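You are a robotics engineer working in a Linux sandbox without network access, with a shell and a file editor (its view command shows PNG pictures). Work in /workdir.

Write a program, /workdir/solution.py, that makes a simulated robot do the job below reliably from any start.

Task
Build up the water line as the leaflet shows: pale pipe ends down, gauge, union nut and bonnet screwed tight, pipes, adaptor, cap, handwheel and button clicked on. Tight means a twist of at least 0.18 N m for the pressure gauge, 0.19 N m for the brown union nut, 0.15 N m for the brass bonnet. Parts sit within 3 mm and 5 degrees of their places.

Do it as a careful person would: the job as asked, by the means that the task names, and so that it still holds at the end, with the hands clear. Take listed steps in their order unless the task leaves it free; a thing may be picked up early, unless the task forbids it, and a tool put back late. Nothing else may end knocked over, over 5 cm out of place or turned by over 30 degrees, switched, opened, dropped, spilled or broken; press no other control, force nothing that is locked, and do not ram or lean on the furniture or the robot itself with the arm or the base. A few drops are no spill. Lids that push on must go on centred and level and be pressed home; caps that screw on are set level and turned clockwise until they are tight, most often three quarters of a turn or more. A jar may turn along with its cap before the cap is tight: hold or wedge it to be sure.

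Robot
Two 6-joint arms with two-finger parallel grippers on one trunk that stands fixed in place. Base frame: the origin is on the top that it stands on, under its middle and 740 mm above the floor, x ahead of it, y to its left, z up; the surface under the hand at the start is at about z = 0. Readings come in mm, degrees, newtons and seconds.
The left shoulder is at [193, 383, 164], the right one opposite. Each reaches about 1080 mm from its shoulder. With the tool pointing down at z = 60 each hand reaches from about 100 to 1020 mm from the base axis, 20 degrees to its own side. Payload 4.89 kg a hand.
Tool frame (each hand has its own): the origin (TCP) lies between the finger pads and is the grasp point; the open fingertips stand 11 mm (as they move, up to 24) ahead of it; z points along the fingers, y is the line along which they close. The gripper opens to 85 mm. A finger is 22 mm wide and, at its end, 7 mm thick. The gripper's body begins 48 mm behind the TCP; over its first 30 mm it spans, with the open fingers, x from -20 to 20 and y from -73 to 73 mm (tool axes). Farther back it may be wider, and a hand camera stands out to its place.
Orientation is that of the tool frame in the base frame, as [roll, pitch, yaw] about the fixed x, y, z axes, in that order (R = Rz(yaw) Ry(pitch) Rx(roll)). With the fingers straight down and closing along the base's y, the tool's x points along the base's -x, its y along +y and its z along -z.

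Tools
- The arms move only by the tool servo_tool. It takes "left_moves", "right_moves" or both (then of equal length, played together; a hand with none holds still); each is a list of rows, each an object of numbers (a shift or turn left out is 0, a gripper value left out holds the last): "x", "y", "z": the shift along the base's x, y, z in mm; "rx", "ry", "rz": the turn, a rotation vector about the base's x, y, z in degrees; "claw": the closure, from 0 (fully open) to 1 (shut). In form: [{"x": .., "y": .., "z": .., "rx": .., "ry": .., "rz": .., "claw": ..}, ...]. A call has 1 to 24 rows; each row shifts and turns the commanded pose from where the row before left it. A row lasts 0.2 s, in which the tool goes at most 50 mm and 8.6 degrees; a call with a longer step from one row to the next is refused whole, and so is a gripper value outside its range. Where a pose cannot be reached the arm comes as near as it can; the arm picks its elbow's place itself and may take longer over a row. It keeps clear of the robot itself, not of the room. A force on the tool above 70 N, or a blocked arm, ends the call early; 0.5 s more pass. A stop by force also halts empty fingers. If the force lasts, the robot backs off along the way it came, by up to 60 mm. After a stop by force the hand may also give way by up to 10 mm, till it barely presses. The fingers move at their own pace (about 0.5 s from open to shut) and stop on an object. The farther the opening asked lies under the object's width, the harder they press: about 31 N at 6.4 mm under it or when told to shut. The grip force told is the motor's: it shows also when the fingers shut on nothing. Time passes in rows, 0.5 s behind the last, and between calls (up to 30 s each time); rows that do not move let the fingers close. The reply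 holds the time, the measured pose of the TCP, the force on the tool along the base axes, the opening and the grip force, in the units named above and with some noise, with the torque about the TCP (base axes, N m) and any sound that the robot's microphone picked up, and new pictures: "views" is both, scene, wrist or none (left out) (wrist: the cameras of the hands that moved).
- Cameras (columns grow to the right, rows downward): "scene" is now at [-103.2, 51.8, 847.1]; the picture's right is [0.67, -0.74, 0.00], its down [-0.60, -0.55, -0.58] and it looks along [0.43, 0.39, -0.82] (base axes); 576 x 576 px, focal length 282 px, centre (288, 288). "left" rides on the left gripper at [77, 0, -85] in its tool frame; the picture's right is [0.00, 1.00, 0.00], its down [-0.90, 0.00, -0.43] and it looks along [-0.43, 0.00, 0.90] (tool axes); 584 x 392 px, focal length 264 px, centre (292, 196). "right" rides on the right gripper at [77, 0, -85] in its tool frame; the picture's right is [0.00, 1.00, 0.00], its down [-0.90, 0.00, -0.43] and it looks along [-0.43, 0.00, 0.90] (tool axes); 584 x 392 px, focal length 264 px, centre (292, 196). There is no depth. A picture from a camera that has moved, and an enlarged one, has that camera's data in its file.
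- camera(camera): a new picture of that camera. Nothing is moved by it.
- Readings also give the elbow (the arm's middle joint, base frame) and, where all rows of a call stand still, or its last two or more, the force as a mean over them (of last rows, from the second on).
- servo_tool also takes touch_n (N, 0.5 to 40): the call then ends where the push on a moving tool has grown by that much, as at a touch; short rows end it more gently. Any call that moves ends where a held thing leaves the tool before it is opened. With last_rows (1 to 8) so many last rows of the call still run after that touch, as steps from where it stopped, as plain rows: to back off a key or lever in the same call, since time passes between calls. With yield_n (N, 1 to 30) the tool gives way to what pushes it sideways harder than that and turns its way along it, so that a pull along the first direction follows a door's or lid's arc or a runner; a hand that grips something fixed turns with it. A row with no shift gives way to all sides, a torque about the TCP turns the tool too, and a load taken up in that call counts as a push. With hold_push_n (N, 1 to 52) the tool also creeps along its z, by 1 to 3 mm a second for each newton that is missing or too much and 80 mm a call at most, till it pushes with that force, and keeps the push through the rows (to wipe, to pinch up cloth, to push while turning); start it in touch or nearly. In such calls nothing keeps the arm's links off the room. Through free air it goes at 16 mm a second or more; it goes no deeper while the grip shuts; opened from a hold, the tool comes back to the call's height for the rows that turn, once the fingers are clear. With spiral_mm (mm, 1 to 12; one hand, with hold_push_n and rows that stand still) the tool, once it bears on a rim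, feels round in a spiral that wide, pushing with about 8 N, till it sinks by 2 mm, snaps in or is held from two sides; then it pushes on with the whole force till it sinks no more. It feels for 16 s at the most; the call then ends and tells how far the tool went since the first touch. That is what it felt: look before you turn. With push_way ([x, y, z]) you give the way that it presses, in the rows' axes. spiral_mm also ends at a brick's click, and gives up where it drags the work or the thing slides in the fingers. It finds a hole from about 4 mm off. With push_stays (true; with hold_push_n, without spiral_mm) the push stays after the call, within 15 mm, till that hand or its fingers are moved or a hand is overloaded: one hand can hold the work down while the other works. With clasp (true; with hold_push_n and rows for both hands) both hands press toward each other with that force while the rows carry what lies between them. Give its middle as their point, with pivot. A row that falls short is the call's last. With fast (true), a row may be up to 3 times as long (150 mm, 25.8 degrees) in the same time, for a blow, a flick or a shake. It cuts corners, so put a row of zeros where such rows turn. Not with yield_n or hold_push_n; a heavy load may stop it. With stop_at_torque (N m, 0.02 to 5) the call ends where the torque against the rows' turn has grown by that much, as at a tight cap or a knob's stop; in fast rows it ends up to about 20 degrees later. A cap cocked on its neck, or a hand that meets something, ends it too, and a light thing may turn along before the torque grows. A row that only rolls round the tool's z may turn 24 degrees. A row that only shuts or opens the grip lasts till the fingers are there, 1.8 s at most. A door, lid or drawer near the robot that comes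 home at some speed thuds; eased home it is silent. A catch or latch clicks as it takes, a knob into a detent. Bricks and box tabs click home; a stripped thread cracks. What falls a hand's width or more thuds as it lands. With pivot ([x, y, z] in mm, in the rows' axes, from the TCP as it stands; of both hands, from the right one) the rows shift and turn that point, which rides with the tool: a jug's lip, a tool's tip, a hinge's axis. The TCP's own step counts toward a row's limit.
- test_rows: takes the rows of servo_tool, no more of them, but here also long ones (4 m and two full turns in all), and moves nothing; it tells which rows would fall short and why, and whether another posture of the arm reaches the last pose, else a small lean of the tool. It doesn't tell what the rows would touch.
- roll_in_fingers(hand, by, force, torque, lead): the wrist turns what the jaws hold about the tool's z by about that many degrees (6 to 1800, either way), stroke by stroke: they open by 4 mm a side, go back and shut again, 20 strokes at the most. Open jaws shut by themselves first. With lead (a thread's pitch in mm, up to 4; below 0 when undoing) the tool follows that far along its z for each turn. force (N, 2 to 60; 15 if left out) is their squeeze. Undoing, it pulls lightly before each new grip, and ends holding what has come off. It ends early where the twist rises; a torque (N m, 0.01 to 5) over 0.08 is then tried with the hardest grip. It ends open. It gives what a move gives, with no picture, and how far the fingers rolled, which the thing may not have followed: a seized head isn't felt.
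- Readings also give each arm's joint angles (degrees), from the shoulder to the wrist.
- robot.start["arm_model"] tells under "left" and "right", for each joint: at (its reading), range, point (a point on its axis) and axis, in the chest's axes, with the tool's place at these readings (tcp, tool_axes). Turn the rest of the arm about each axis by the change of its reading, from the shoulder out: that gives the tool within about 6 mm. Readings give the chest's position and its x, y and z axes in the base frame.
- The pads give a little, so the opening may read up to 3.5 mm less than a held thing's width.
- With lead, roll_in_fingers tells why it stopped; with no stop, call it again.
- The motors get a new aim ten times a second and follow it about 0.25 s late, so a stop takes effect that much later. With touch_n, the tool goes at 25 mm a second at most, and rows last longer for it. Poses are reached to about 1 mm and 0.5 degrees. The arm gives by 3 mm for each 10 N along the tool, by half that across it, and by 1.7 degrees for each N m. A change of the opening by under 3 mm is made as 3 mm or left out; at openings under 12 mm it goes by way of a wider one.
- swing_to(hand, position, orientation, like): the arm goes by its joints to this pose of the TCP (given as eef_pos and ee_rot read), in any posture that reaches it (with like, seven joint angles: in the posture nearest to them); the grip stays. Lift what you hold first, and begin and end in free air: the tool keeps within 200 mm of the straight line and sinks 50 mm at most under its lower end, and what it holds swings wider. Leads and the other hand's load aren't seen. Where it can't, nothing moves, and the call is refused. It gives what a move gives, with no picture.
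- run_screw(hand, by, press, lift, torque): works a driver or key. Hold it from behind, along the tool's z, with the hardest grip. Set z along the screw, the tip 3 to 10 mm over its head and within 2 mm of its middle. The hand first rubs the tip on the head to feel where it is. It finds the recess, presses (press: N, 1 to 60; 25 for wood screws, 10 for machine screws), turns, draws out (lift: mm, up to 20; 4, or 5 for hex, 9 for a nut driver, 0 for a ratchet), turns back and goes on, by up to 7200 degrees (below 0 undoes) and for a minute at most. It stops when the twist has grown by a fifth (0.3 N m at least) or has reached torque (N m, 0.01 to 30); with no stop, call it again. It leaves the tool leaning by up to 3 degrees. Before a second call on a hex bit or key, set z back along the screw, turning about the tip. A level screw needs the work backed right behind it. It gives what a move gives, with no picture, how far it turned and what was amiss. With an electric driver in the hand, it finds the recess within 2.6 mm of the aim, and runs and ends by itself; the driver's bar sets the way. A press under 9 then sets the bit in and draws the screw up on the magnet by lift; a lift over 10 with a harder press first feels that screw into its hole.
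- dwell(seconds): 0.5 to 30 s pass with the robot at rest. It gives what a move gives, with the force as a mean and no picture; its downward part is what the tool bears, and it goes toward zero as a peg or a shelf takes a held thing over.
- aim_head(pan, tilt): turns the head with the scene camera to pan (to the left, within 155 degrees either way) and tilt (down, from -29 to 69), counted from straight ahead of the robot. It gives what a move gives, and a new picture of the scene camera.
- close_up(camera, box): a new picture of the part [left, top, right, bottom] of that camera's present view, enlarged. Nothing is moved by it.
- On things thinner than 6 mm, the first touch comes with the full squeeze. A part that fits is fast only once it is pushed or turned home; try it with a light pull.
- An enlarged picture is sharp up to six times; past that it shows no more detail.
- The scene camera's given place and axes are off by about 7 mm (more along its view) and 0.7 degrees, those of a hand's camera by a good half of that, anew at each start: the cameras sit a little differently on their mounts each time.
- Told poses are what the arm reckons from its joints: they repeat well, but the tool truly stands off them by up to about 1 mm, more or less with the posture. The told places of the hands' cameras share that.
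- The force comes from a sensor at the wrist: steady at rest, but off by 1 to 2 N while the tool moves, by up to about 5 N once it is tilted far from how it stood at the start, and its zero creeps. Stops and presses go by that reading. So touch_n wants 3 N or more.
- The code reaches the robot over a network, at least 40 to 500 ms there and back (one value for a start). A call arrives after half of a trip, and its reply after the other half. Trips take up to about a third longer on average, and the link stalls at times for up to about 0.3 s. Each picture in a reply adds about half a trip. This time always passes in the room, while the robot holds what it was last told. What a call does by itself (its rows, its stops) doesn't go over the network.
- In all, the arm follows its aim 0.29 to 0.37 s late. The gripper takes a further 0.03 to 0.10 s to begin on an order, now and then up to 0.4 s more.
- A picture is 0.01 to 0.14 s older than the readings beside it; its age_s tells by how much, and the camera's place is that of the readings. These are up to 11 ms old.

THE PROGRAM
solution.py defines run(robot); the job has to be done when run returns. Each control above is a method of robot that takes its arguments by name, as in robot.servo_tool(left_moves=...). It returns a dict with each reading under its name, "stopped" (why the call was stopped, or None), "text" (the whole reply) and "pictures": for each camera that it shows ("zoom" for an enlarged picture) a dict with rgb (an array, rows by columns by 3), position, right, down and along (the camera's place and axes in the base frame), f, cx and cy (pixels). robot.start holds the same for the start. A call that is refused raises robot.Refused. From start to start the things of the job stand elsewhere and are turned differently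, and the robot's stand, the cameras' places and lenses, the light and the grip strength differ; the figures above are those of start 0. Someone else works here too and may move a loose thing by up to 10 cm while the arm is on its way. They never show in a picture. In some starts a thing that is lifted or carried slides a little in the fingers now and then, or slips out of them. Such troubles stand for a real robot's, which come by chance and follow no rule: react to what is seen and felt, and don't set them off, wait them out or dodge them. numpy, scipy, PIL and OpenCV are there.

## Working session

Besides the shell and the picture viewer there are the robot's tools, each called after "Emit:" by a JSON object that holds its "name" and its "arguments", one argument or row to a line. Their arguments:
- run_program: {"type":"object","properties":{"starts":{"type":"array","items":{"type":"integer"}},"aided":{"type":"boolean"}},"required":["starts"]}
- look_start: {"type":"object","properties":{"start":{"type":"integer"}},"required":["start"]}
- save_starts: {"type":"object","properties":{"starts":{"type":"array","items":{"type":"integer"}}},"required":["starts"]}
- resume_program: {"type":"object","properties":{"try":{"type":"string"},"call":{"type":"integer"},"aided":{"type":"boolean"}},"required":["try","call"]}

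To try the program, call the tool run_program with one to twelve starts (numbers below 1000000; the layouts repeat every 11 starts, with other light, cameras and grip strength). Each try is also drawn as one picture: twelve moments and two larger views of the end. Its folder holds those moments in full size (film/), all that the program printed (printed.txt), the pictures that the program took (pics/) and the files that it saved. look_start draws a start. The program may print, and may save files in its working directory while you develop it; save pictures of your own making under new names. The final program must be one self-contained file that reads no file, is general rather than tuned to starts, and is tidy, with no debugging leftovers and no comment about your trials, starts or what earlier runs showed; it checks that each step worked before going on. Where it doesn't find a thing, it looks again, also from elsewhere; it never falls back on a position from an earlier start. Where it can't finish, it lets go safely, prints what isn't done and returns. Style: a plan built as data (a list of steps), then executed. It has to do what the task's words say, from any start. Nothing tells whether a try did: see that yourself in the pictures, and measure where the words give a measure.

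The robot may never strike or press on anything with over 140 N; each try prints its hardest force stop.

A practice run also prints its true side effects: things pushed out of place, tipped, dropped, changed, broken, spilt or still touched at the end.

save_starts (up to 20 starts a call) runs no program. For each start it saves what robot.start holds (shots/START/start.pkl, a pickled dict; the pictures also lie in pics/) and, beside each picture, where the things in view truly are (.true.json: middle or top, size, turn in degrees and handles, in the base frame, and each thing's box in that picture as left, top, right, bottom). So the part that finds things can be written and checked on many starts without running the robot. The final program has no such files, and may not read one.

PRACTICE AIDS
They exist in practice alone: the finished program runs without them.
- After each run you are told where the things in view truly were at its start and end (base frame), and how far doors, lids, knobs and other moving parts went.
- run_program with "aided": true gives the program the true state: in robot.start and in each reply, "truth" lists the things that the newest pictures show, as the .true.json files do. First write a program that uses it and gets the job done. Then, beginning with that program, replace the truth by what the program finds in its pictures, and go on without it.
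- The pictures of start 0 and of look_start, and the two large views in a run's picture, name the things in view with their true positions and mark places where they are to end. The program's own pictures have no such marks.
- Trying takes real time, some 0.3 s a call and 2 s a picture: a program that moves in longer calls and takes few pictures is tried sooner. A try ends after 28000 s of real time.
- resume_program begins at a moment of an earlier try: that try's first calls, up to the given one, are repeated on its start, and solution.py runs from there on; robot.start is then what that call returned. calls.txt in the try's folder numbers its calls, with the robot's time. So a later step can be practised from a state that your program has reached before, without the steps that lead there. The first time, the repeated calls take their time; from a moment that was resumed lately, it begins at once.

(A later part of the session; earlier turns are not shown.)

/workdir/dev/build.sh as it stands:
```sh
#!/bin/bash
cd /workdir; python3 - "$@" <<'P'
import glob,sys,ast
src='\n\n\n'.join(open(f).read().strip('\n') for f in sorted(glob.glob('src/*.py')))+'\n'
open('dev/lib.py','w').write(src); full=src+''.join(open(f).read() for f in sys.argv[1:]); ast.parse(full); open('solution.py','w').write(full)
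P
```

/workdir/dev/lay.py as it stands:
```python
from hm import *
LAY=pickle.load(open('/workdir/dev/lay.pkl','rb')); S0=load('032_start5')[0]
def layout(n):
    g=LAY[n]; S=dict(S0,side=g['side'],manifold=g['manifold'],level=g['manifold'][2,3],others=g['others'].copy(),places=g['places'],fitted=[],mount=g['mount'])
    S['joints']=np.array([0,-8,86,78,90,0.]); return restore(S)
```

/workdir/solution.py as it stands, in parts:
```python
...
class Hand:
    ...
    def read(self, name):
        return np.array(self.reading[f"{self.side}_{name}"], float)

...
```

View /tmp/a.png

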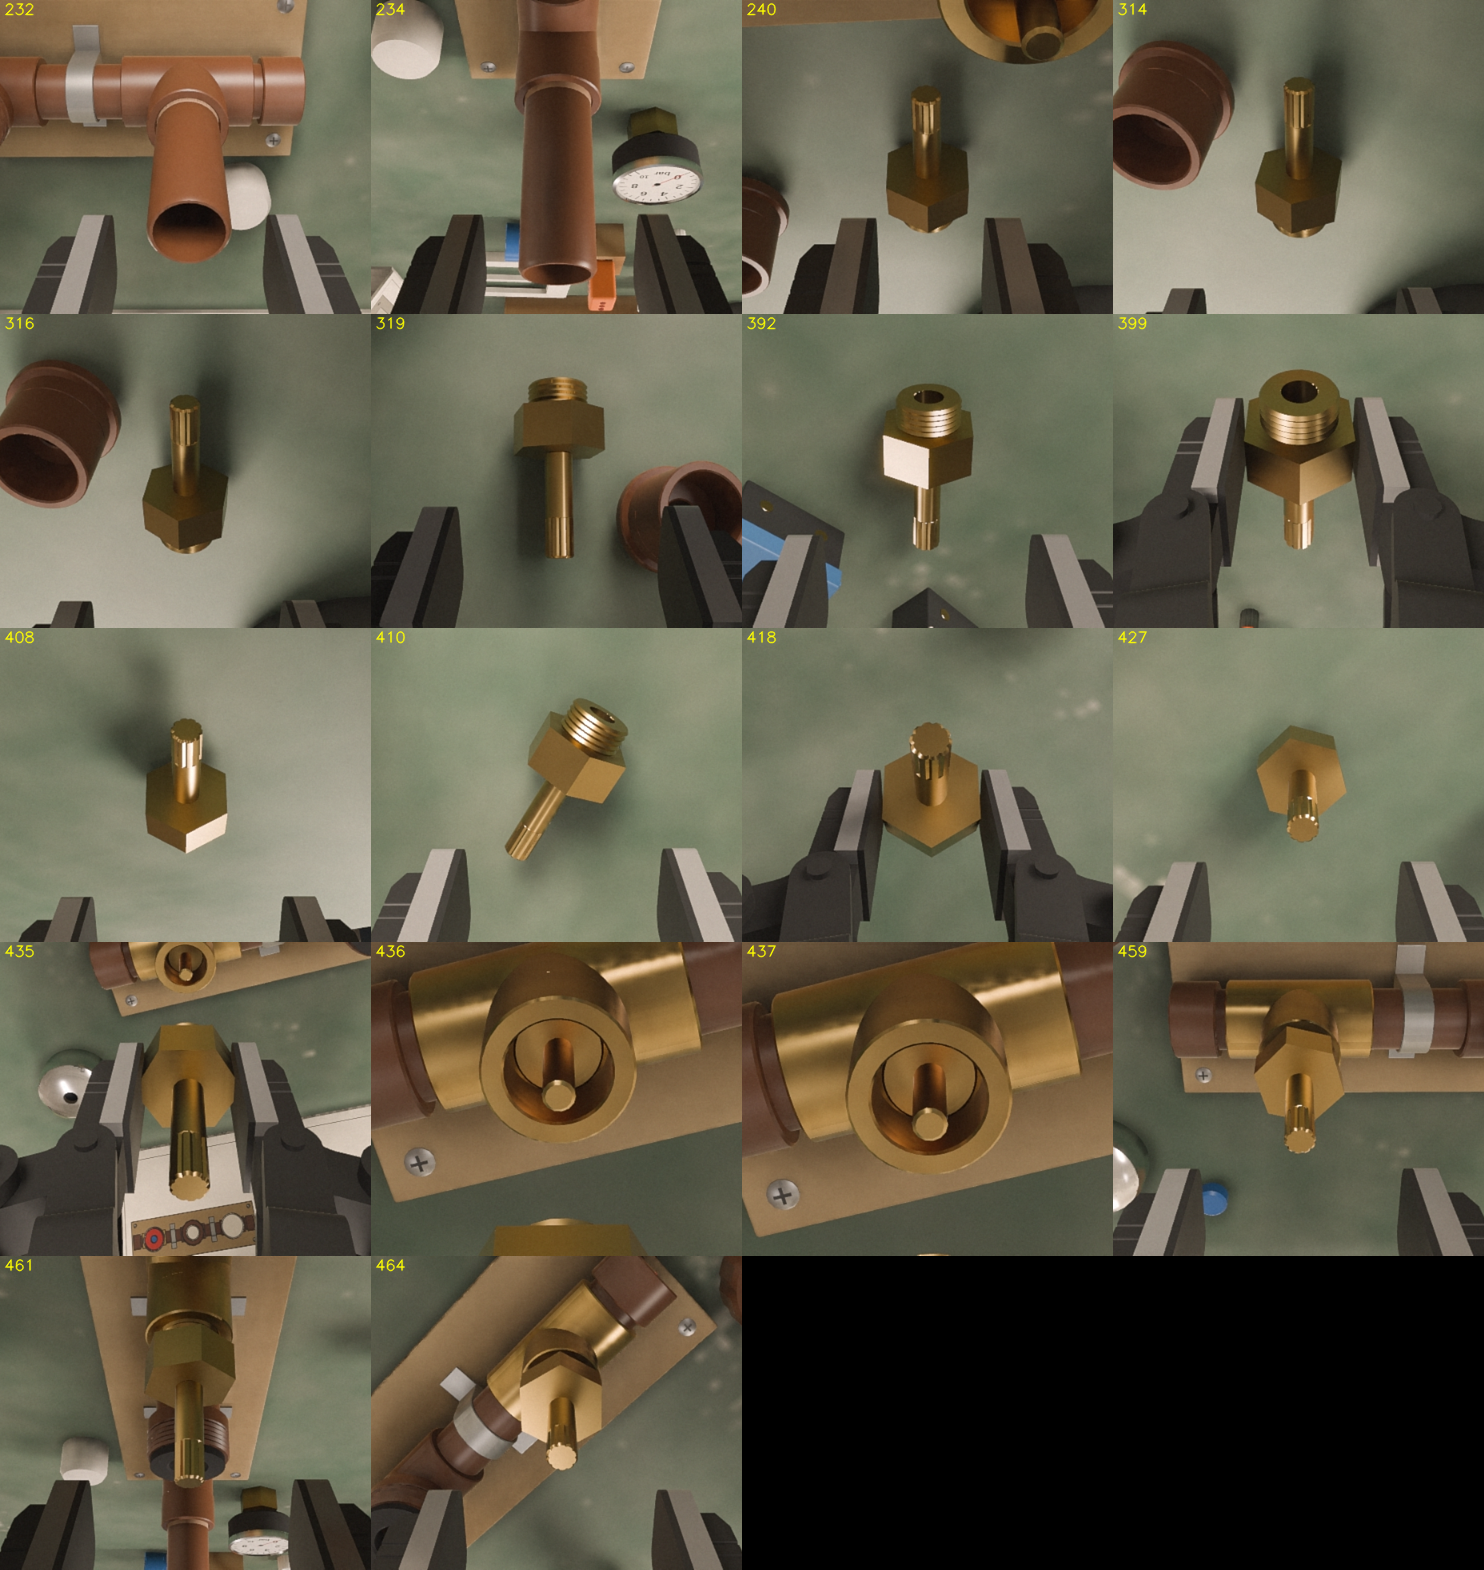

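```bash
cd /workdir; dev/build.sh; awk 'length>120' solution.py; wc solution.py; ls; ls src dev
```

```text
  2298  14376 119684 solution.py
dev
lst.py
pics
runs
shots
solution.py
src
start0
dev:
build.sh
cal0.py
cl.py
col.npy
d0.py
d1.py
d2.py
d3.py
draw.py
drop.py
dry.py
e1.py
e2.py
e3.py
e4.py
ed.py
f1.py
f2.py
f3.py
f4.py
f5.py
fake.py
final_040.py
final_045.py
fitself.py
fitself2.py
g1.py
g10.py
g2.py
g3.py
g4.py
g5.py
g6.py
g7.py
g8.py
g9.py
grid.py
gt.pkl
h2.py
high.py
hm.py
kin0.py
lay.pkl
lay.py
lf.py
lib.py
m0.py
m1.py
m2.py
m3.py
m4.py
m5.py
m6.py
m7.py
m8.py
miss.py
mont.py
mount5.npy
q.py
refine.py
runhigh.sh
s1.py
s2.py
s3.py
sh.py
shapes.py
show.py
st.py
sum.sh
sup.py
t1.py
t2.py
t3.py
t4.py
t5.py
v0.py
v1.py
v10.py
v11.py
v2.py
v3.py
v4.py
v5.py
v6.py
v7.py
v8.py
v9.py
x0.py
x1.py

src:
10_head.py
20_shape.py
30_data.py
40_arm.py
50_view.py
60_plan.py
62_chart.py
65_grip.py
70_hand.py
75_scout.py
80_carry.py
85_fit.py
90_plan.py
```

```bash
cd /workdir; cp -r src /tmp/src_v3; cp solution.py dev/final_v3.py; cd dev; (timeout 550 python dry.py 10 10 2>&1 | tail -30)
```

```text
10 67s 3144 |.........................
```

```bash
cd /workdir; cat src/60_plan.py
```

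```text
# ---------------------------------------------------------------- keeping clear

class Bench:
    """What stands on the bench, whose top is at z = 0: a height map of the fixed things, and the parts' poses."""

    CELL = 2.0
    SIZE = (480, 1100)
    ORIGIN = np.array([-150.0, -1100.0])
    TALLEST = 280

    def __init__(self, bases):
        self.bases = bases
        self.manifold = None
        self.others = np.full(self.SIZE, self.TALLEST, np.int16)      # heights of all that is no part of the job
        self.places = {}
        self.fitted = []
        self.idle = np.empty((0, 4))      # balls that fill the arm which stands still

    @cached_property
    def cells(self):
        """The middle of each cell."""
        return (lattice(*map(np.arange, self.SIZE)).reshape(*self.SIZE, 2) + 0.5) * self.CELL + self.ORIGIN

    def index(self, points):
        cells = np.clip((points[..., :2] - self.ORIGIN) / self.CELL, 0, np.array(self.SIZE) - 1).astype(int)
        return cells[..., 0], cells[..., 1]

    def port(self, port):
        return self.manifold @ port.frame

    def on_board(self, places, margin=0):
        return (np.abs((places - self.manifold[:2, 3]) @ self.manifold[:2, :2]) < np.add(BOARD[:2], margin)).all(-1)

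    def ground(self, places):
        """The points of the bench's top, or of the board's, at these places."""
        return np.c_[places, BOARD[2] * self.on_board(places)]

    def built(self):
        """The cells under the manifold's board and under the arms' bases."""
        return np.any([self.on_board(self.cells, 4)] + [norm(self.cells - base[:2]) < 88 for base in self.bases], 0)

    def solids(self, but):
        """The ports and the fitted parts, each as (shape, pose), but for one."""
        return [(port.shape, self.port(port)) for port in PORTS if port is not but] \
            + [(part.shape, self.places[part]) for part in self.fitted if part is not but]

    def covered(self, margin):
        """The cells under the parts, or within a margin of them."""
        cells = np.zeros(self.SIZE, np.uint8)
        for part, frame in self.places.items():
            cv2.fillConvexPoly(cells, cv2.convexHull(np.column_stack(self.index(apply(frame, part.skin))[::-1])), 1)
        return cv2.dilate(cells, disc_kernel(margin)) > 0

    def columns(self, finished=False):
        """The ports and what is on them, now or in the end, as upright columns (x, y, top, radius)."""
        ports = [(*self.port(port)[:2, 3], *((port.finished, 27) if finished else (port.RIM, port.outer)))
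                 for port in PORTS if self.manifold is not None]
        parts = [(*apply(frame, part.shape.height * UP), part.shape.radius)
                 for part, frame in self.places.items() if frame[2, 3] > 50 and lean(frame) < 20]
        return np.reshape(ports + parts, (-1, 4))

    def heights(self, without=(), finished=False):
        """The height of each cell, without some parts, and if so asked with room for the finished line."""
        heights = self.others.copy()
        solids = [apply(frame, part.skin) for part, frame in self.places.items() if part not in without]
        if self.manifold is not None:
            solids += [disc(column[3]) + column[:3] for column in self.columns(finished)[:len(PORTS)]]
            solids += [apply(self.manifold, lattice(np.arange(-w, w + 1), np.arange(-l, l + 1), [h]))
                       for w, l, h in (BOARD, RUN)]
        for points in solids:
            np.maximum.at(heights, self.index(points), np.rint(points[:, 2]).astype(np.int16))
        return heights


@cache
def disc(radius):
    points = lattice(*[np.linspace(-radius, radius, int(1.4 * radius) + 2)] * 2, [0])
    return points[norm(points) <= radius]


def disc_kernel(radius):
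    return cv2.getStructuringElement(cv2.MORPH_ELLIPSE, (2 * int(radius / Bench.CELL) + 1,) * 2)


class Planner:
    """Tells which postures are clear of the bench's things and of the robot itself, and finds ways between them."""

    WIDEST = 44
    OVERHEAD = (700, 570)      # the room that is farther ahead and higher than this is not seen, and not entered
    DRAWN_IN = (-8, 86, 78, 90)      # the four middle joints with the hand high up, near the shoulder
    EFFORT = np.array([1.5, 1.5, 1.0, 0.8, 0.8, 0.5])

    def __init__(self, arm, bench, without=(), finished=False):
        self.arm, self.bench = arm, bench
        grown = [bench.heights(without, finished)]
        for count in range(self.WIDEST):
            form = cv2.MORPH_CROSS if count % 2 else cv2.MORPH_RECT
            grown.append(cv2.dilate(grown[-1], cv2.getStructuringElement(form, (3, 3))))
        self.grown, self.columns = np.stack(grown), bench.columns(finished)
        pans = np.arange(-180.0, 181)
        barred = pans[arm.upper_gap(np.c_[pans, np.zeros((len(pans), 5))], self.columns) < 2]
        self.pans = barred[barred < 0].max(initial=-180), barred[barred > 0].min(initial=180)

    def top(self, points, radius):
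        """The greatest height within a radius of each point."""
        steps = np.minimum(np.rint(np.asarray(radius) / self.bench.CELL), self.WIDEST).astype(int)
        return self.grown[(steps, *self.bench.index(points))]

    def _balls_clear(self, centres, radii):
        above = [centres[..., 2] - depth * radii > self.top(centres, width * radii)
                 for width, depth in ((0.5, 1), (0.85, 0.87), (1, 0.53))]
        return np.all(above + [norm(np.maximum(self.OVERHEAD - centres[..., ::2], 0)) > radii], (0, 2))

    def clear(self, joints, opening, margin, load=None, under=0.7):
        """Which rows of joint values keep this margin; fingers and load keep only 'under' to what lies below."""
        result = (joints[:, 0] > self.pans[0]) & (joints[:, 0] < self.pans[1])
        result[result] = self.arm.self_gap(joints[result], opening) > 1.5 * margin - 5
        if result.any():
            frames, hand = self.arm.tool(joints[result]), hand_balls(opening)
            tips = pad_points(opening) if load is None else np.r_[pad_points(opening), load]
            tips, centres = apply_all(frames, tips), apply_all(frames, hand[:, :3])
            result[result] = (tips[..., 2] - under > self.top(tips, margin)).all(1) \
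                & self._balls_clear(centres, hand[:, 3] + margin) \
                & self._balls_clear(self.arm.link_balls(joints[result]), np.array(Arm.LINK + margin))
            result[result] = (gaps(self.arm.body(joints[result], opening), self.bench.idle) > margin) \
                & (self.arm.upper_gap(joints[result], self.columns) > 2)
        return result

    def in_sight(self, eyes, joints, target, nearest):
        """Which camera places see a target past the things farther than 'nearest' from it, and past the arm."""
        line = target + np.linspace(0, 1, 40)[:, None] * (eyes[:, None] - target)
        hidden = (line[..., 2] < self.top(line, 6)) & (norm((line - target)[..., :2]) > nearest)
        return ~(hidden | self.arm.covers(joints, line)).any(1)

    def rate(self, stops, opening, start=None):
        """The cost of each series of tool poses (first axis: the series): infinite unless all of it is clear."""
        count, length = stops.shape[:2]
        joints = self.arm.joints(stops.reshape(-1, 4, 4)).reshape(count, length, 6)
        passing = np.abs(np.diff(joints, axis=1)).max((1, 2), initial=0) < 60
        cost = np.full(count, np.inf)
        for margin, price in ((2, 60), (4, 25), (8, 8), (14, 0)):
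            for stop in range(length):
                passing[passing] = self.clear(joints[passing, stop], opening, margin)
            cost[passing] = price
        cost += np.maximum(0, np.abs(joints[..., 4] - 90).max(1) - 45)
        cost += 100 * (np.abs(joints[:, :, None] - self.arm.halts).max(3) < 10).any(1).sum(1)
        if start is not None:
            cost += 0.03 * np.abs(joints[:, -1] - start) @ self.EFFORT
        return np.nan_to_num(cost, nan=np.inf, posinf=np.inf)

    def between(self, start, end):
        """Joint values along the direct way, close enough to be checked and to be sent as rows."""
        tcp = self.arm.tool(np.linspace(start, end, 5))[:, :3, 3]
        count = max(np.abs(end - start).max() / 3, norm(np.diff(tcp, axis=0)).sum() / 12)
        return np.linspace(start, end, int(count) + 2)[1:]

    def way(self, start, goal, opening, load=None):
        """Joint values along a clear way, or None. It leads by raised and halfway poses where it has to."""
        ends = self.arm.tool(np.array([start, goal]))
        stops = [pose((0, 0, rise)) @ end for end in ends for rise in (30, 70, 120, 190)]
        stops += [end @ along(-back) for end in ends for back in (50, 110)]
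        if load is not None:
            beside = lattice(np.arange(0, 360, 45), [min(0, ends[0, 2, 3] - ends[1, 2, 3]), 0])
            stops += [pose(apply(spin(heading), (100, 0, rise))) @ ends[1] for heading, rise in beside]
        drawn_in = np.linspace(start, goal, 3)
        drawn_in[:, 1:5] = self.DRAWN_IN
        nodes = np.r_[[start, goal], self.arm.joints(stops), drawn_in]
        random = np.random.default_rng(0)
        for margin, extra in ((16, 6), (8, 20), (4, 40), (2, 60)):
            blend = start + random.uniform(0, 1, (extra, 1)) * (goal - start)
            frames = self.arm.tool(blend)
            frames[:, :3, 3] += random.uniform([-40, -90, 20], [160, 90, 220], (extra, 3))
            nodes = np.r_[nodes, self.arm.joints(frames)]
            nodes = nodes[np.isfinite(nodes[:, 0])]
            way = self._search(nodes, opening, load, margin)
            if way is not None:
                return way
        return None

    def _search(self, nodes, opening, load, margin):
        """The cheapest chain of direct ways from the first node to the second; a load is kept low, lest it fall far."""
        tcp = self.arm.tool(nodes)[:, :3, 3]
        heights = np.zeros(len(nodes)) if load is None else np.maximum(tcp[:, 2] - 70, 0) / 40
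        tolls = 1 + (heights[:, None] ** 2 + heights[:, None] * heights + heights ** 2) / 3
        usable = self.clear(nodes, opening, margin, load, margin)
        usable[1] = True
        lengths = norm((nodes[:, None] - nodes) * self.EFFORT) + 0.2 * norm(tcp[:, None] - tcp)
        queue, reached = [(0.0, 0.0, 0, 0)], {}
        while queue:
            _, cost, node, parent = heapq.heappop(queue)
            if node in reached:
                continue
            piece = self.between(nodes[parent], nodes[node]) if node else np.empty((0, 6))
            if node and not self._piece_clear(piece, nodes[:2], opening, load, margin):
                continue
            reached[node] = np.r_[reached.get(parent, piece), piece]
            if node == 1:
                return reached[node]
            for other in np.flatnonzero(usable):
                total = cost + lengths[node, other] * tolls[node, other] + 3
                heapq.heappush(queue, (total + lengths[other, 1], total, other, node))
        return None

    def _piece_clear(self, piece, ends, opening, load, margin):
        """The margin holds along the way; close to the two ends, which are given, a small one does."""
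        tight = piece[~self.clear(piece, opening, margin, load, margin)]
        shifts = norm(self.arm.tool(tight)[:, None, :3, 3] - self.arm.tool(ends)[:, :3, 3])
        near = (shifts < 45) & (np.abs(tight[:, None] - ends).max(2) < 25)
        return near.any(1).all() and self.clear(tight, opening, 1.5, load).all()
```

```bash
cd /workdir; python -c "import ast;ast.parse(open('solution.py').read())"; tail -5 solution.py
```

```text
        print(f"Stopped: {trouble}.")
    finally:
        fitter.withdraw(PLAN)
    left = [step.part.name for step in PLAN if step.part not in scout.bench.fitted]
    print(f"Not done: {', '.join(left)}." if left else "The water line is built.")
```

Emit:
{"name": "run_program", "arguments": {
  "starts": [1017,1018,1019,1020]
}}

```text
start 1017: the program ran to its end; ended at 1521 s after 680 calls; force stops 0; side effects: none; picture: runs/047_start1017/film.png
truly, at the start (base frame, mm): orange strainer washer middle [475.0, 490.0, 8.0], turned 168.0 degrees; black union gasket middle [403.0, 503.0, 6.0], turned -70.0 degrees; brown union tail middle [344.0, 634.0, 18.0], turned -17.0 degrees; brass jumper middle [407.0, 274.0, 15.0], turned 95.0 degrees; chrome cover dome middle [219.0, 141.0, 12.0], turned -123.0 degrees; long brown pipe middle [298.0, 744.0, 13.0], turned 79.0 degrees; blue adaptor middle [465.0, 640.0, 17.0], turned 85.0 degrees; brass bonnet middle [518.0, 125.0, 13.0], turned 47.0 degrees; brown union nut middle [263.0, 529.0, 12.0], turned 106.0 degrees; pressure gauge middle [152.0, 650.0, 23.0], turned -35.0 degrees; short brown pipe middle [467.0, 354.0, 13.0], turned -153.0 degrees; red handwheel middle [271.0, 381.0, 11.0], turned -10.0 degrees; white test cap middle [232.0,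 636.0, 13.0], turned -93.0 degrees; blue index button middle [293.0, 160.0, 7.0], turned -154.0 degrees; orange socket tester middle [300.0, 825.0, 35.0], turned -90.0 degrees; white cover plate middle [385.0, 935.0, 6.0], turned -95.0 degrees
truly, at the end (base frame, mm): orange strainer washer middle [341.0, 521.0, 158.0], turned -153.0 degrees; black union gasket middle [340.0, 425.0, 69.0], turned -74.0 degrees; brown union tail middle [340.0, 425.0, 87.0], turned -46.0 degrees; chrome cover dome middle [341.0, 330.0, 76.0], turned -77.0 degrees; long brown pipe middle [340.0, 520.0, 95.0], turned 77.0 degrees; blue adaptor middle [340.0, 520.0, 141.0], turned 68.0 degrees; brown union nut middle [340.0, 425.0, 72.0], turned 71.0 degrees; short brown pipe middle [340.0, 425.0, 112.0], turned 92.0 degrees; red handwheel middle [340.0, 330.0, 115.0], turned -35.0 degrees; white test cap middle [340.0, 425.0, 133.0], turned 162.0 degrees; blue index button middle [340.0, 330.0, 129.0], turned -124.0 degrees; orange socket tester middle [300.0, 825.0, 35.0], turned -90.0 degrees; white dimmer knob middle [230.0, 820.0, 8.0], turned -90.0 degrees; blue dimmer module middle [230.0, 890.0, 21.0], turned -85.0 degrees; white cover plate middle [385.0, 935.0, 6.0], turned -95.0 degrees; white switch module middle [230.0, 970.0, 15.0], turned -96.0 degrees
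The brass jumper sits within 0.7 mm and 0.3 degrees.
The black union gasket sits within 0.6 mm and 0.2 degrees.
The long brown pipe has clicked on.
The long brown pipe sits within 0.7 mm and 0.6 degrees.
The brass bonnet is tight, at 0.24 N m.
The brass bonnet sits within 1.2 mm and 0.8 degrees.
The brown union tail sits within 0.4 mm and 0.5 degrees.
The blue adaptor has clicked on.
The blue adaptor sits within 0.7 mm and 0.5 degrees.
The chrome cover dome sits within 0.9 mm and 0.4 degrees.
The brown union nut is tight, at 0.30 N m.
The brown union nut sits within 0.5 mm and 0.1 degrees.
The orange strainer washer sits within 0.6 mm and 0.8 degrees.
The pressure gauge is tight, at 0.33 N m.
The pressure gauge sits within 1.2 mm and 1.8 degrees.
The red handwheel has clicked on.
The red handwheel sits within 0.4 mm and 0.2 degrees.
The short brown pipe has clicked on.
The short brown pipe sits within 0.8 mm and 0.8 degrees.
The blue index button has clicked on.
The blue index button sits within 0.2 mm and 0.3 degrees.
The white test cap has clicked on.
The white test cap sits within 0.6 mm and 0.4 degrees.
The water line is built.

start 1018: the program ran to its end; ended at 1417 s after 691 calls; force stops 0; side effects: none; picture: runs/047_start1018/film.png
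truly, at the start (base frame, mm): orange strainer washer middle [263.0, 583.0, 8.0], turned -159.0 degrees; black union gasket middle [445.0, 164.0, 6.0], turned -51.0 degrees; brown union tail middle [420.0, 522.0, 18.0], turned 44.0 degrees; brass jumper middle [360.0, 156.0, 15.0], turned -9.0 degrees; chrome cover dome middle [275.0, 87.0, 12.0], turned 12.0 degrees; long brown pipe middle [293.0, 507.0, 13.0], turned 17.0 degrees; blue adaptor middle [414.0, 274.0, 17.0], turned 47.0 degrees; brass bonnet middle [232.0, 387.0, 13.0], turned 150.0 degrees; brown union nut middle [232.0, -2.0, 12.0], turned -58.0 degrees; pressure gauge middle [412.0, 400.0, 23.0], turned 140.0 degrees; short brown pipe middle [163.0, 509.0, 13.0], turned 156.0 degrees; red handwheel middle [195.0, 107.0, 11.0], turned 62.0 degrees; white test cap middle [488.0, 596.0, 13.0], turned -130.0 degrees; blue index button middle [125.0, 226.0, 7.0], turned 84.0 degrees; white switch module middle [230.0, 870.0, 15.0], turned -96.0 degrees; red cement tile middle [440.0, -105.0, 8.0], turned -85.0 degrees
truly, at the end (base frame, mm): orange strainer washer middle [340.0, 420.0, 158.0], turned 149.0 degrees; brown union tail middle [340.0, 326.0, 87.0], turned 16.0 degrees; chrome cover dome middle [340.0, 231.0, 76.0], turned 42.0 degrees; long brown pipe middle [340.0, 420.0, 95.0], turned 34.0 degrees; blue adaptor middle [340.0, 420.0, 140.0], turned -159.0 degrees; brass bonnet middle [340.0, 230.0, 90.0], turned 148.0 degrees; brown union nut middle [340.0, 325.0, 72.0], turned 7.0 degrees; pressure gauge middle [340.0, 420.0, 176.0], turned 134.0 degrees; short brown pipe middle [340.0, 326.0, 112.0], turned -39.0 degrees; red handwheel middle [340.0, 230.0, 115.0], turned 92.0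 degrees; white test cap middle [340.0, 326.0, 133.0], turned 139.0 degrees; blue index button middle [340.0, 230.0, 129.0], turned 116.0 degrees; orange socket tester middle [300.0, 725.0, 35.0], turned -90.0 degrees; blue dimmer module middle [230.0, 790.0, 21.0], turned -85.0 degrees; white dimmer knob middle [230.0, 720.0, 8.0], turned -90.0 degrees; white switch module middle [230.0, 870.0, 15.0], turned -96.0 degrees
The brass jumper sits within 0.6 mm and 0.4 degrees.
The black union gasket sits within 0.4 mm and 0.5 degrees.
The long brown pipe has clicked on.
The long brown pipe sits within 0.4 mm and 0.3 degrees.
The brass bonnet is tight, at 0.29 N m.
The brass bonnet sits within 1.0 mm and 0.2 degrees.
The brown union tail sits within 0.6 mm and 0.1 degrees.
The blue adaptor has clicked on.
The blue adaptor sits within 0.7 mm and 0.5 degrees.
The chrome cover dome sits within 0.9 mm and 0.1 degrees.
The brown union nut is tight, at 0.35 N m.
The brown union nut sits within 0.3 mm and 0.2 degrees.
The orange strainer washer sits within 1.1 mm and 1.1 degrees.
The pressure gauge is tight, at 0.31 N m.
The pressure gauge sits within 0.5 mm and 0.5 degrees.
The red handwheel has clicked on.
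The red handwheel sits within 0.3 mm and 0.1 degrees.
The short brown pipe has clicked on.
The short brown pipe sits within 0.6 mm and 0.7 degrees.
The blue index button has clicked on.
The blue index button sits within 0.2 mm and 0.2 degrees.
The white test cap has clicked on.
The white test cap sits within 1.1 mm and 0.2 degrees.
The water line is built.

start 1019: the program ran to its end; ended at 1769 s after 876 calls; force stops 0; side effects: none; picture: runs/047_start1019/film.png
truly, at the start (base frame, mm): orange strainer washer middle [384.0, 601.0, 8.0], turned 98.0 degrees; black union gasket middle [221.0, 499.0, 6.0], turned 163.0 degrees; brass jumper middle [459.0, 303.0, 15.0], turned 1.0 degrees; chrome cover dome middle [160.0, 360.0, 12.0], turned -100.0 degrees; long brown pipe middle [146.0, 766.0, 13.0], turned -82.0 degrees; blue adaptor middle [247.0, 585.0, 17.0], turned -151.0 degrees; brass bonnet middle [438.0, 386.0, 13.0], turned 10.0 degrees; brown union nut middle [372.0, 147.0, 12.0], turned 127.0 degrees; pressure gauge middle [229.0, 663.0, 23.0], turned -163.0 degrees; short brown pipe middle [473.0, 787.0, 13.0], turned 77.0 degrees; white test cap middle [409.0, 454.0, 13.0], turned -79.0 degrees; red cement tile middle [440.0, -5.0, 8.0], turned -85.0 degrees; blue cement tile middle [440.0, -90.0, 8.0], turned 3.0 degrees; blue cement tile middle [355.0, -5.0, 8.0], turned 94.0 degrees; red cement tile middle [355.0, -90.0, 8.0], turned 177.0 degrees; orange socket tester middle [300.0, 825.0, 35.0], turned -90.0 degrees
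truly, at the end (base frame, mm): orange strainer washer middle [341.0, 520.0, 158.0], turned -150.0 degrees; black union gasket middle [340.0, 425.0, 69.0], turned 135.0 degrees; brown union tail middle [340.0, 425.0, 87.0], turned 135.0 degrees; chrome cover dome middle [339.0, 330.0, 76.0], turned -86.0 degrees; long brown pipe middle [340.0, 520.0, 95.0], turned 76.0 degrees; blue adaptor middle [340.0, 520.0, 140.0], turned 37.0 degrees; brass bonnet middle [340.0, 330.0, 90.0], turned 24.0 degrees; brown union nut middle [340.0, 425.0, 72.0], turned -180.0 degrees; pressure gauge middle [340.0, 520.0, 176.0], turned 145.0 degrees; short brown pipe middle [340.0, 425.0, 112.0], turned 28.0 degrees; red handwheel middle [340.0, 330.0, 115.0], turned -85.0 degrees; white test cap middle [340.0, 425.0, 133.0], turned -93.0 degrees; blue index button middle [340.0, 330.0, 129.0], turned -19.0 degrees; orange socket tester middle [300.0, 825.0, 35.0], turned -90.0 degrees; white dimmer knob middle [230.0, 820.0, 8.0], turned -90.0 degrees; blue dimmer module middle [230.0, 890.0, 21.0], turned -85.0 degrees
The brass jumper sits within 0.6 mm and 0.5 degrees.
The black union gasket sits within 0.5 mm and 0.5 degrees.
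The long brown pipe has clicked on.
The long brown pipe sits within 0.8 mm and 0.2 degrees.
The brass bonnet is tight, at 0.24 N m.
The brass bonnet sits within 1.1 mm and 0.7 degrees.
Looking again: the move stopped in row 6 (left hand): the held thing left the tool.
The brown union tail sits within 0.2 mm and 0.2 degrees.
The blue adaptor has clicked on.
The blue adaptor sits within 0.7 mm and 0.1 degrees.
The chrome cover dome sits within 0.9 mm and 0.3 degrees.
The brown union nut is tight, at 0.32 N m.
The brown union nut sits within 0.4 mm and 0.2 degrees.
The orange strainer washer sits within 1.0 mm and 0.7 degrees.
The pressure gauge is tight, at 0.39 N m.
The pressure gauge sits within 0.9 mm and 0.5 degrees.
The red handwheel has clicked on.
The red handwheel sits within 0.3 mm and 0.2 degrees.
The short brown pipe has clicked on.
The short brown pipe sits within 0.9 mm and 1.0 degrees.
The blue index button has clicked on.
The blue index button sits within 0.4 mm and 0.4 degrees.
The white test cap has clicked on.
The white test cap sits within 0.5 mm and 0.1 degrees.
The water line is built.

start 1020: the program ran to its end; ended at 2114 s after 923 calls; force stops 0; side effects: none; picture: runs/047_start1020/film.png
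truly, at the start (base frame, mm): orange strainer washer middle [318.0, -55.0, 8.0], turned 165.0 degrees; black union gasket middle [183.0, -313.0, 6.0], turned 104.0 degrees; brown union tail middle [407.0, -225.0, 18.0], turned 91.0 degrees; brass jumper middle [258.0, -461.0, 15.0], turned -77.0 degrees; chrome cover dome middle [420.0, -322.0, 12.0], turned 55.0 degrees; long brown pipe middle [268.0, 14.0, 13.0], turned 91.0 degrees; blue adaptor middle [101.0, -105.0, 17.0], turned 165.0 degrees; brass bonnet middle [218.0, -528.0, 13.0], turned 53.0 degrees; brown union nut middle [261.0, -370.0, 12.0], turned 11.0 degrees; pressure gauge middle [233.0, -148.0, 23.0], turned 66.0 degrees; short brown pipe middle [562.0, 5.0, 13.0], turned -91.0 degrees; red handwheel middle [354.0, -514.0, 11.0], turned -67.0 degrees; white test cap middle [445.0, -147.0, 13.0], turned 54.0 degrees; blue index button middle [422.0, -534.0, 7.0], turned -99.0 degrees; green cross spacer middle [260.0, -805.0, 13.0], turned -90.0 degrees; green cross spacer middle [260.0, -745.0, 13.0], turned -78.0 degrees
truly, at the end (base frame, mm): orange strainer washer middle [340.0, -180.0, 158.0], turned 173.0 degrees; brown union tail middle [341.0, -275.0, 87.0], turned 74.0 degrees; brass jumper middle [341.0, -369.0, 69.0], turned -1.0 degrees; chrome cover dome middle [340.0, -370.0, 76.0], turned 41.0 degrees; long brown pipe middle [340.0, -180.0, 95.0], turned -57.0 degrees; blue adaptor middle [340.0, -180.0, 140.0], turned -51.0 degrees; brass bonnet middle [340.0, -370.0, 90.0], turned -35.0 degrees; brown union nut middle [340.0, -275.0, 72.0], turned -74.0 degrees; pressure gauge middle [340.0, -180.0, 176.0], turned 31.0 degrees; short brown pipe middle [341.0, -275.0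, 112.0], turned 60.0 degrees; red handwheel middle [340.0, -370.0, 115.0], turned -36.0 degrees; white test cap middle [341.0, -275.0, 133.0], turned 113.0 degrees; blue index button middle [340.0, -370.0, 129.0], turned -85.0 degrees; green cross spacer middle [260.0, -745.0, 13.0], turned -78.0 degrees; green cross spacer middle [260.0, -805.0, 13.0], turned -90.0 degrees; red cement tile middle [355.0, -790.0, 8.0], turned 177.0 degrees
The brass jumper sits within 1.5 mm and 0.4 degrees.
Looking again: the fingers missed the black union gasket.
The black union gasket sits within 0.8 mm and 0.2 degrees.
The long brown pipe has clicked on.
The long brown pipe sits within 0.9 mm and 0.4 degrees.
The brass bonnet is tight, at 0.24 N m.
The brass bonnet sits within 1.3 mm and 0.8 degrees.
The brown union tail sits within 1.4 mm and 0.1 degrees.
The blue adaptor has clicked on.
The blue adaptor sits within 0.6 mm and 0.6 degrees.
The chrome cover dome sits within 0.8 mm and 0.1 degrees.
The brown union nut is tight, at 0.33 N m.
The brown union nut sits within 0.5 mm and 0.2 degrees.
The orange strainer washer sits within 1.1 mm and 1.3 degrees.
The pressure gauge is tight, at 0.36 N m.
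The pressure gauge sits within 1.2 mm and 0.8 degrees.
The red handwheel has clicked on.
The red handwheel sits within 0.4 mm and 0.3 degrees.
The short brown pipe has clicked on.
The short brown pipe sits within 1.8 mm and 1.8 degrees.
The blue index button has clicked on.
The blue index button sits within 0.3 mm and 0.1 degrees.
The white test cap has clicked on.
The white test cap sits within 1.0 mm and 0.2 degrees.
The water line is built.
```

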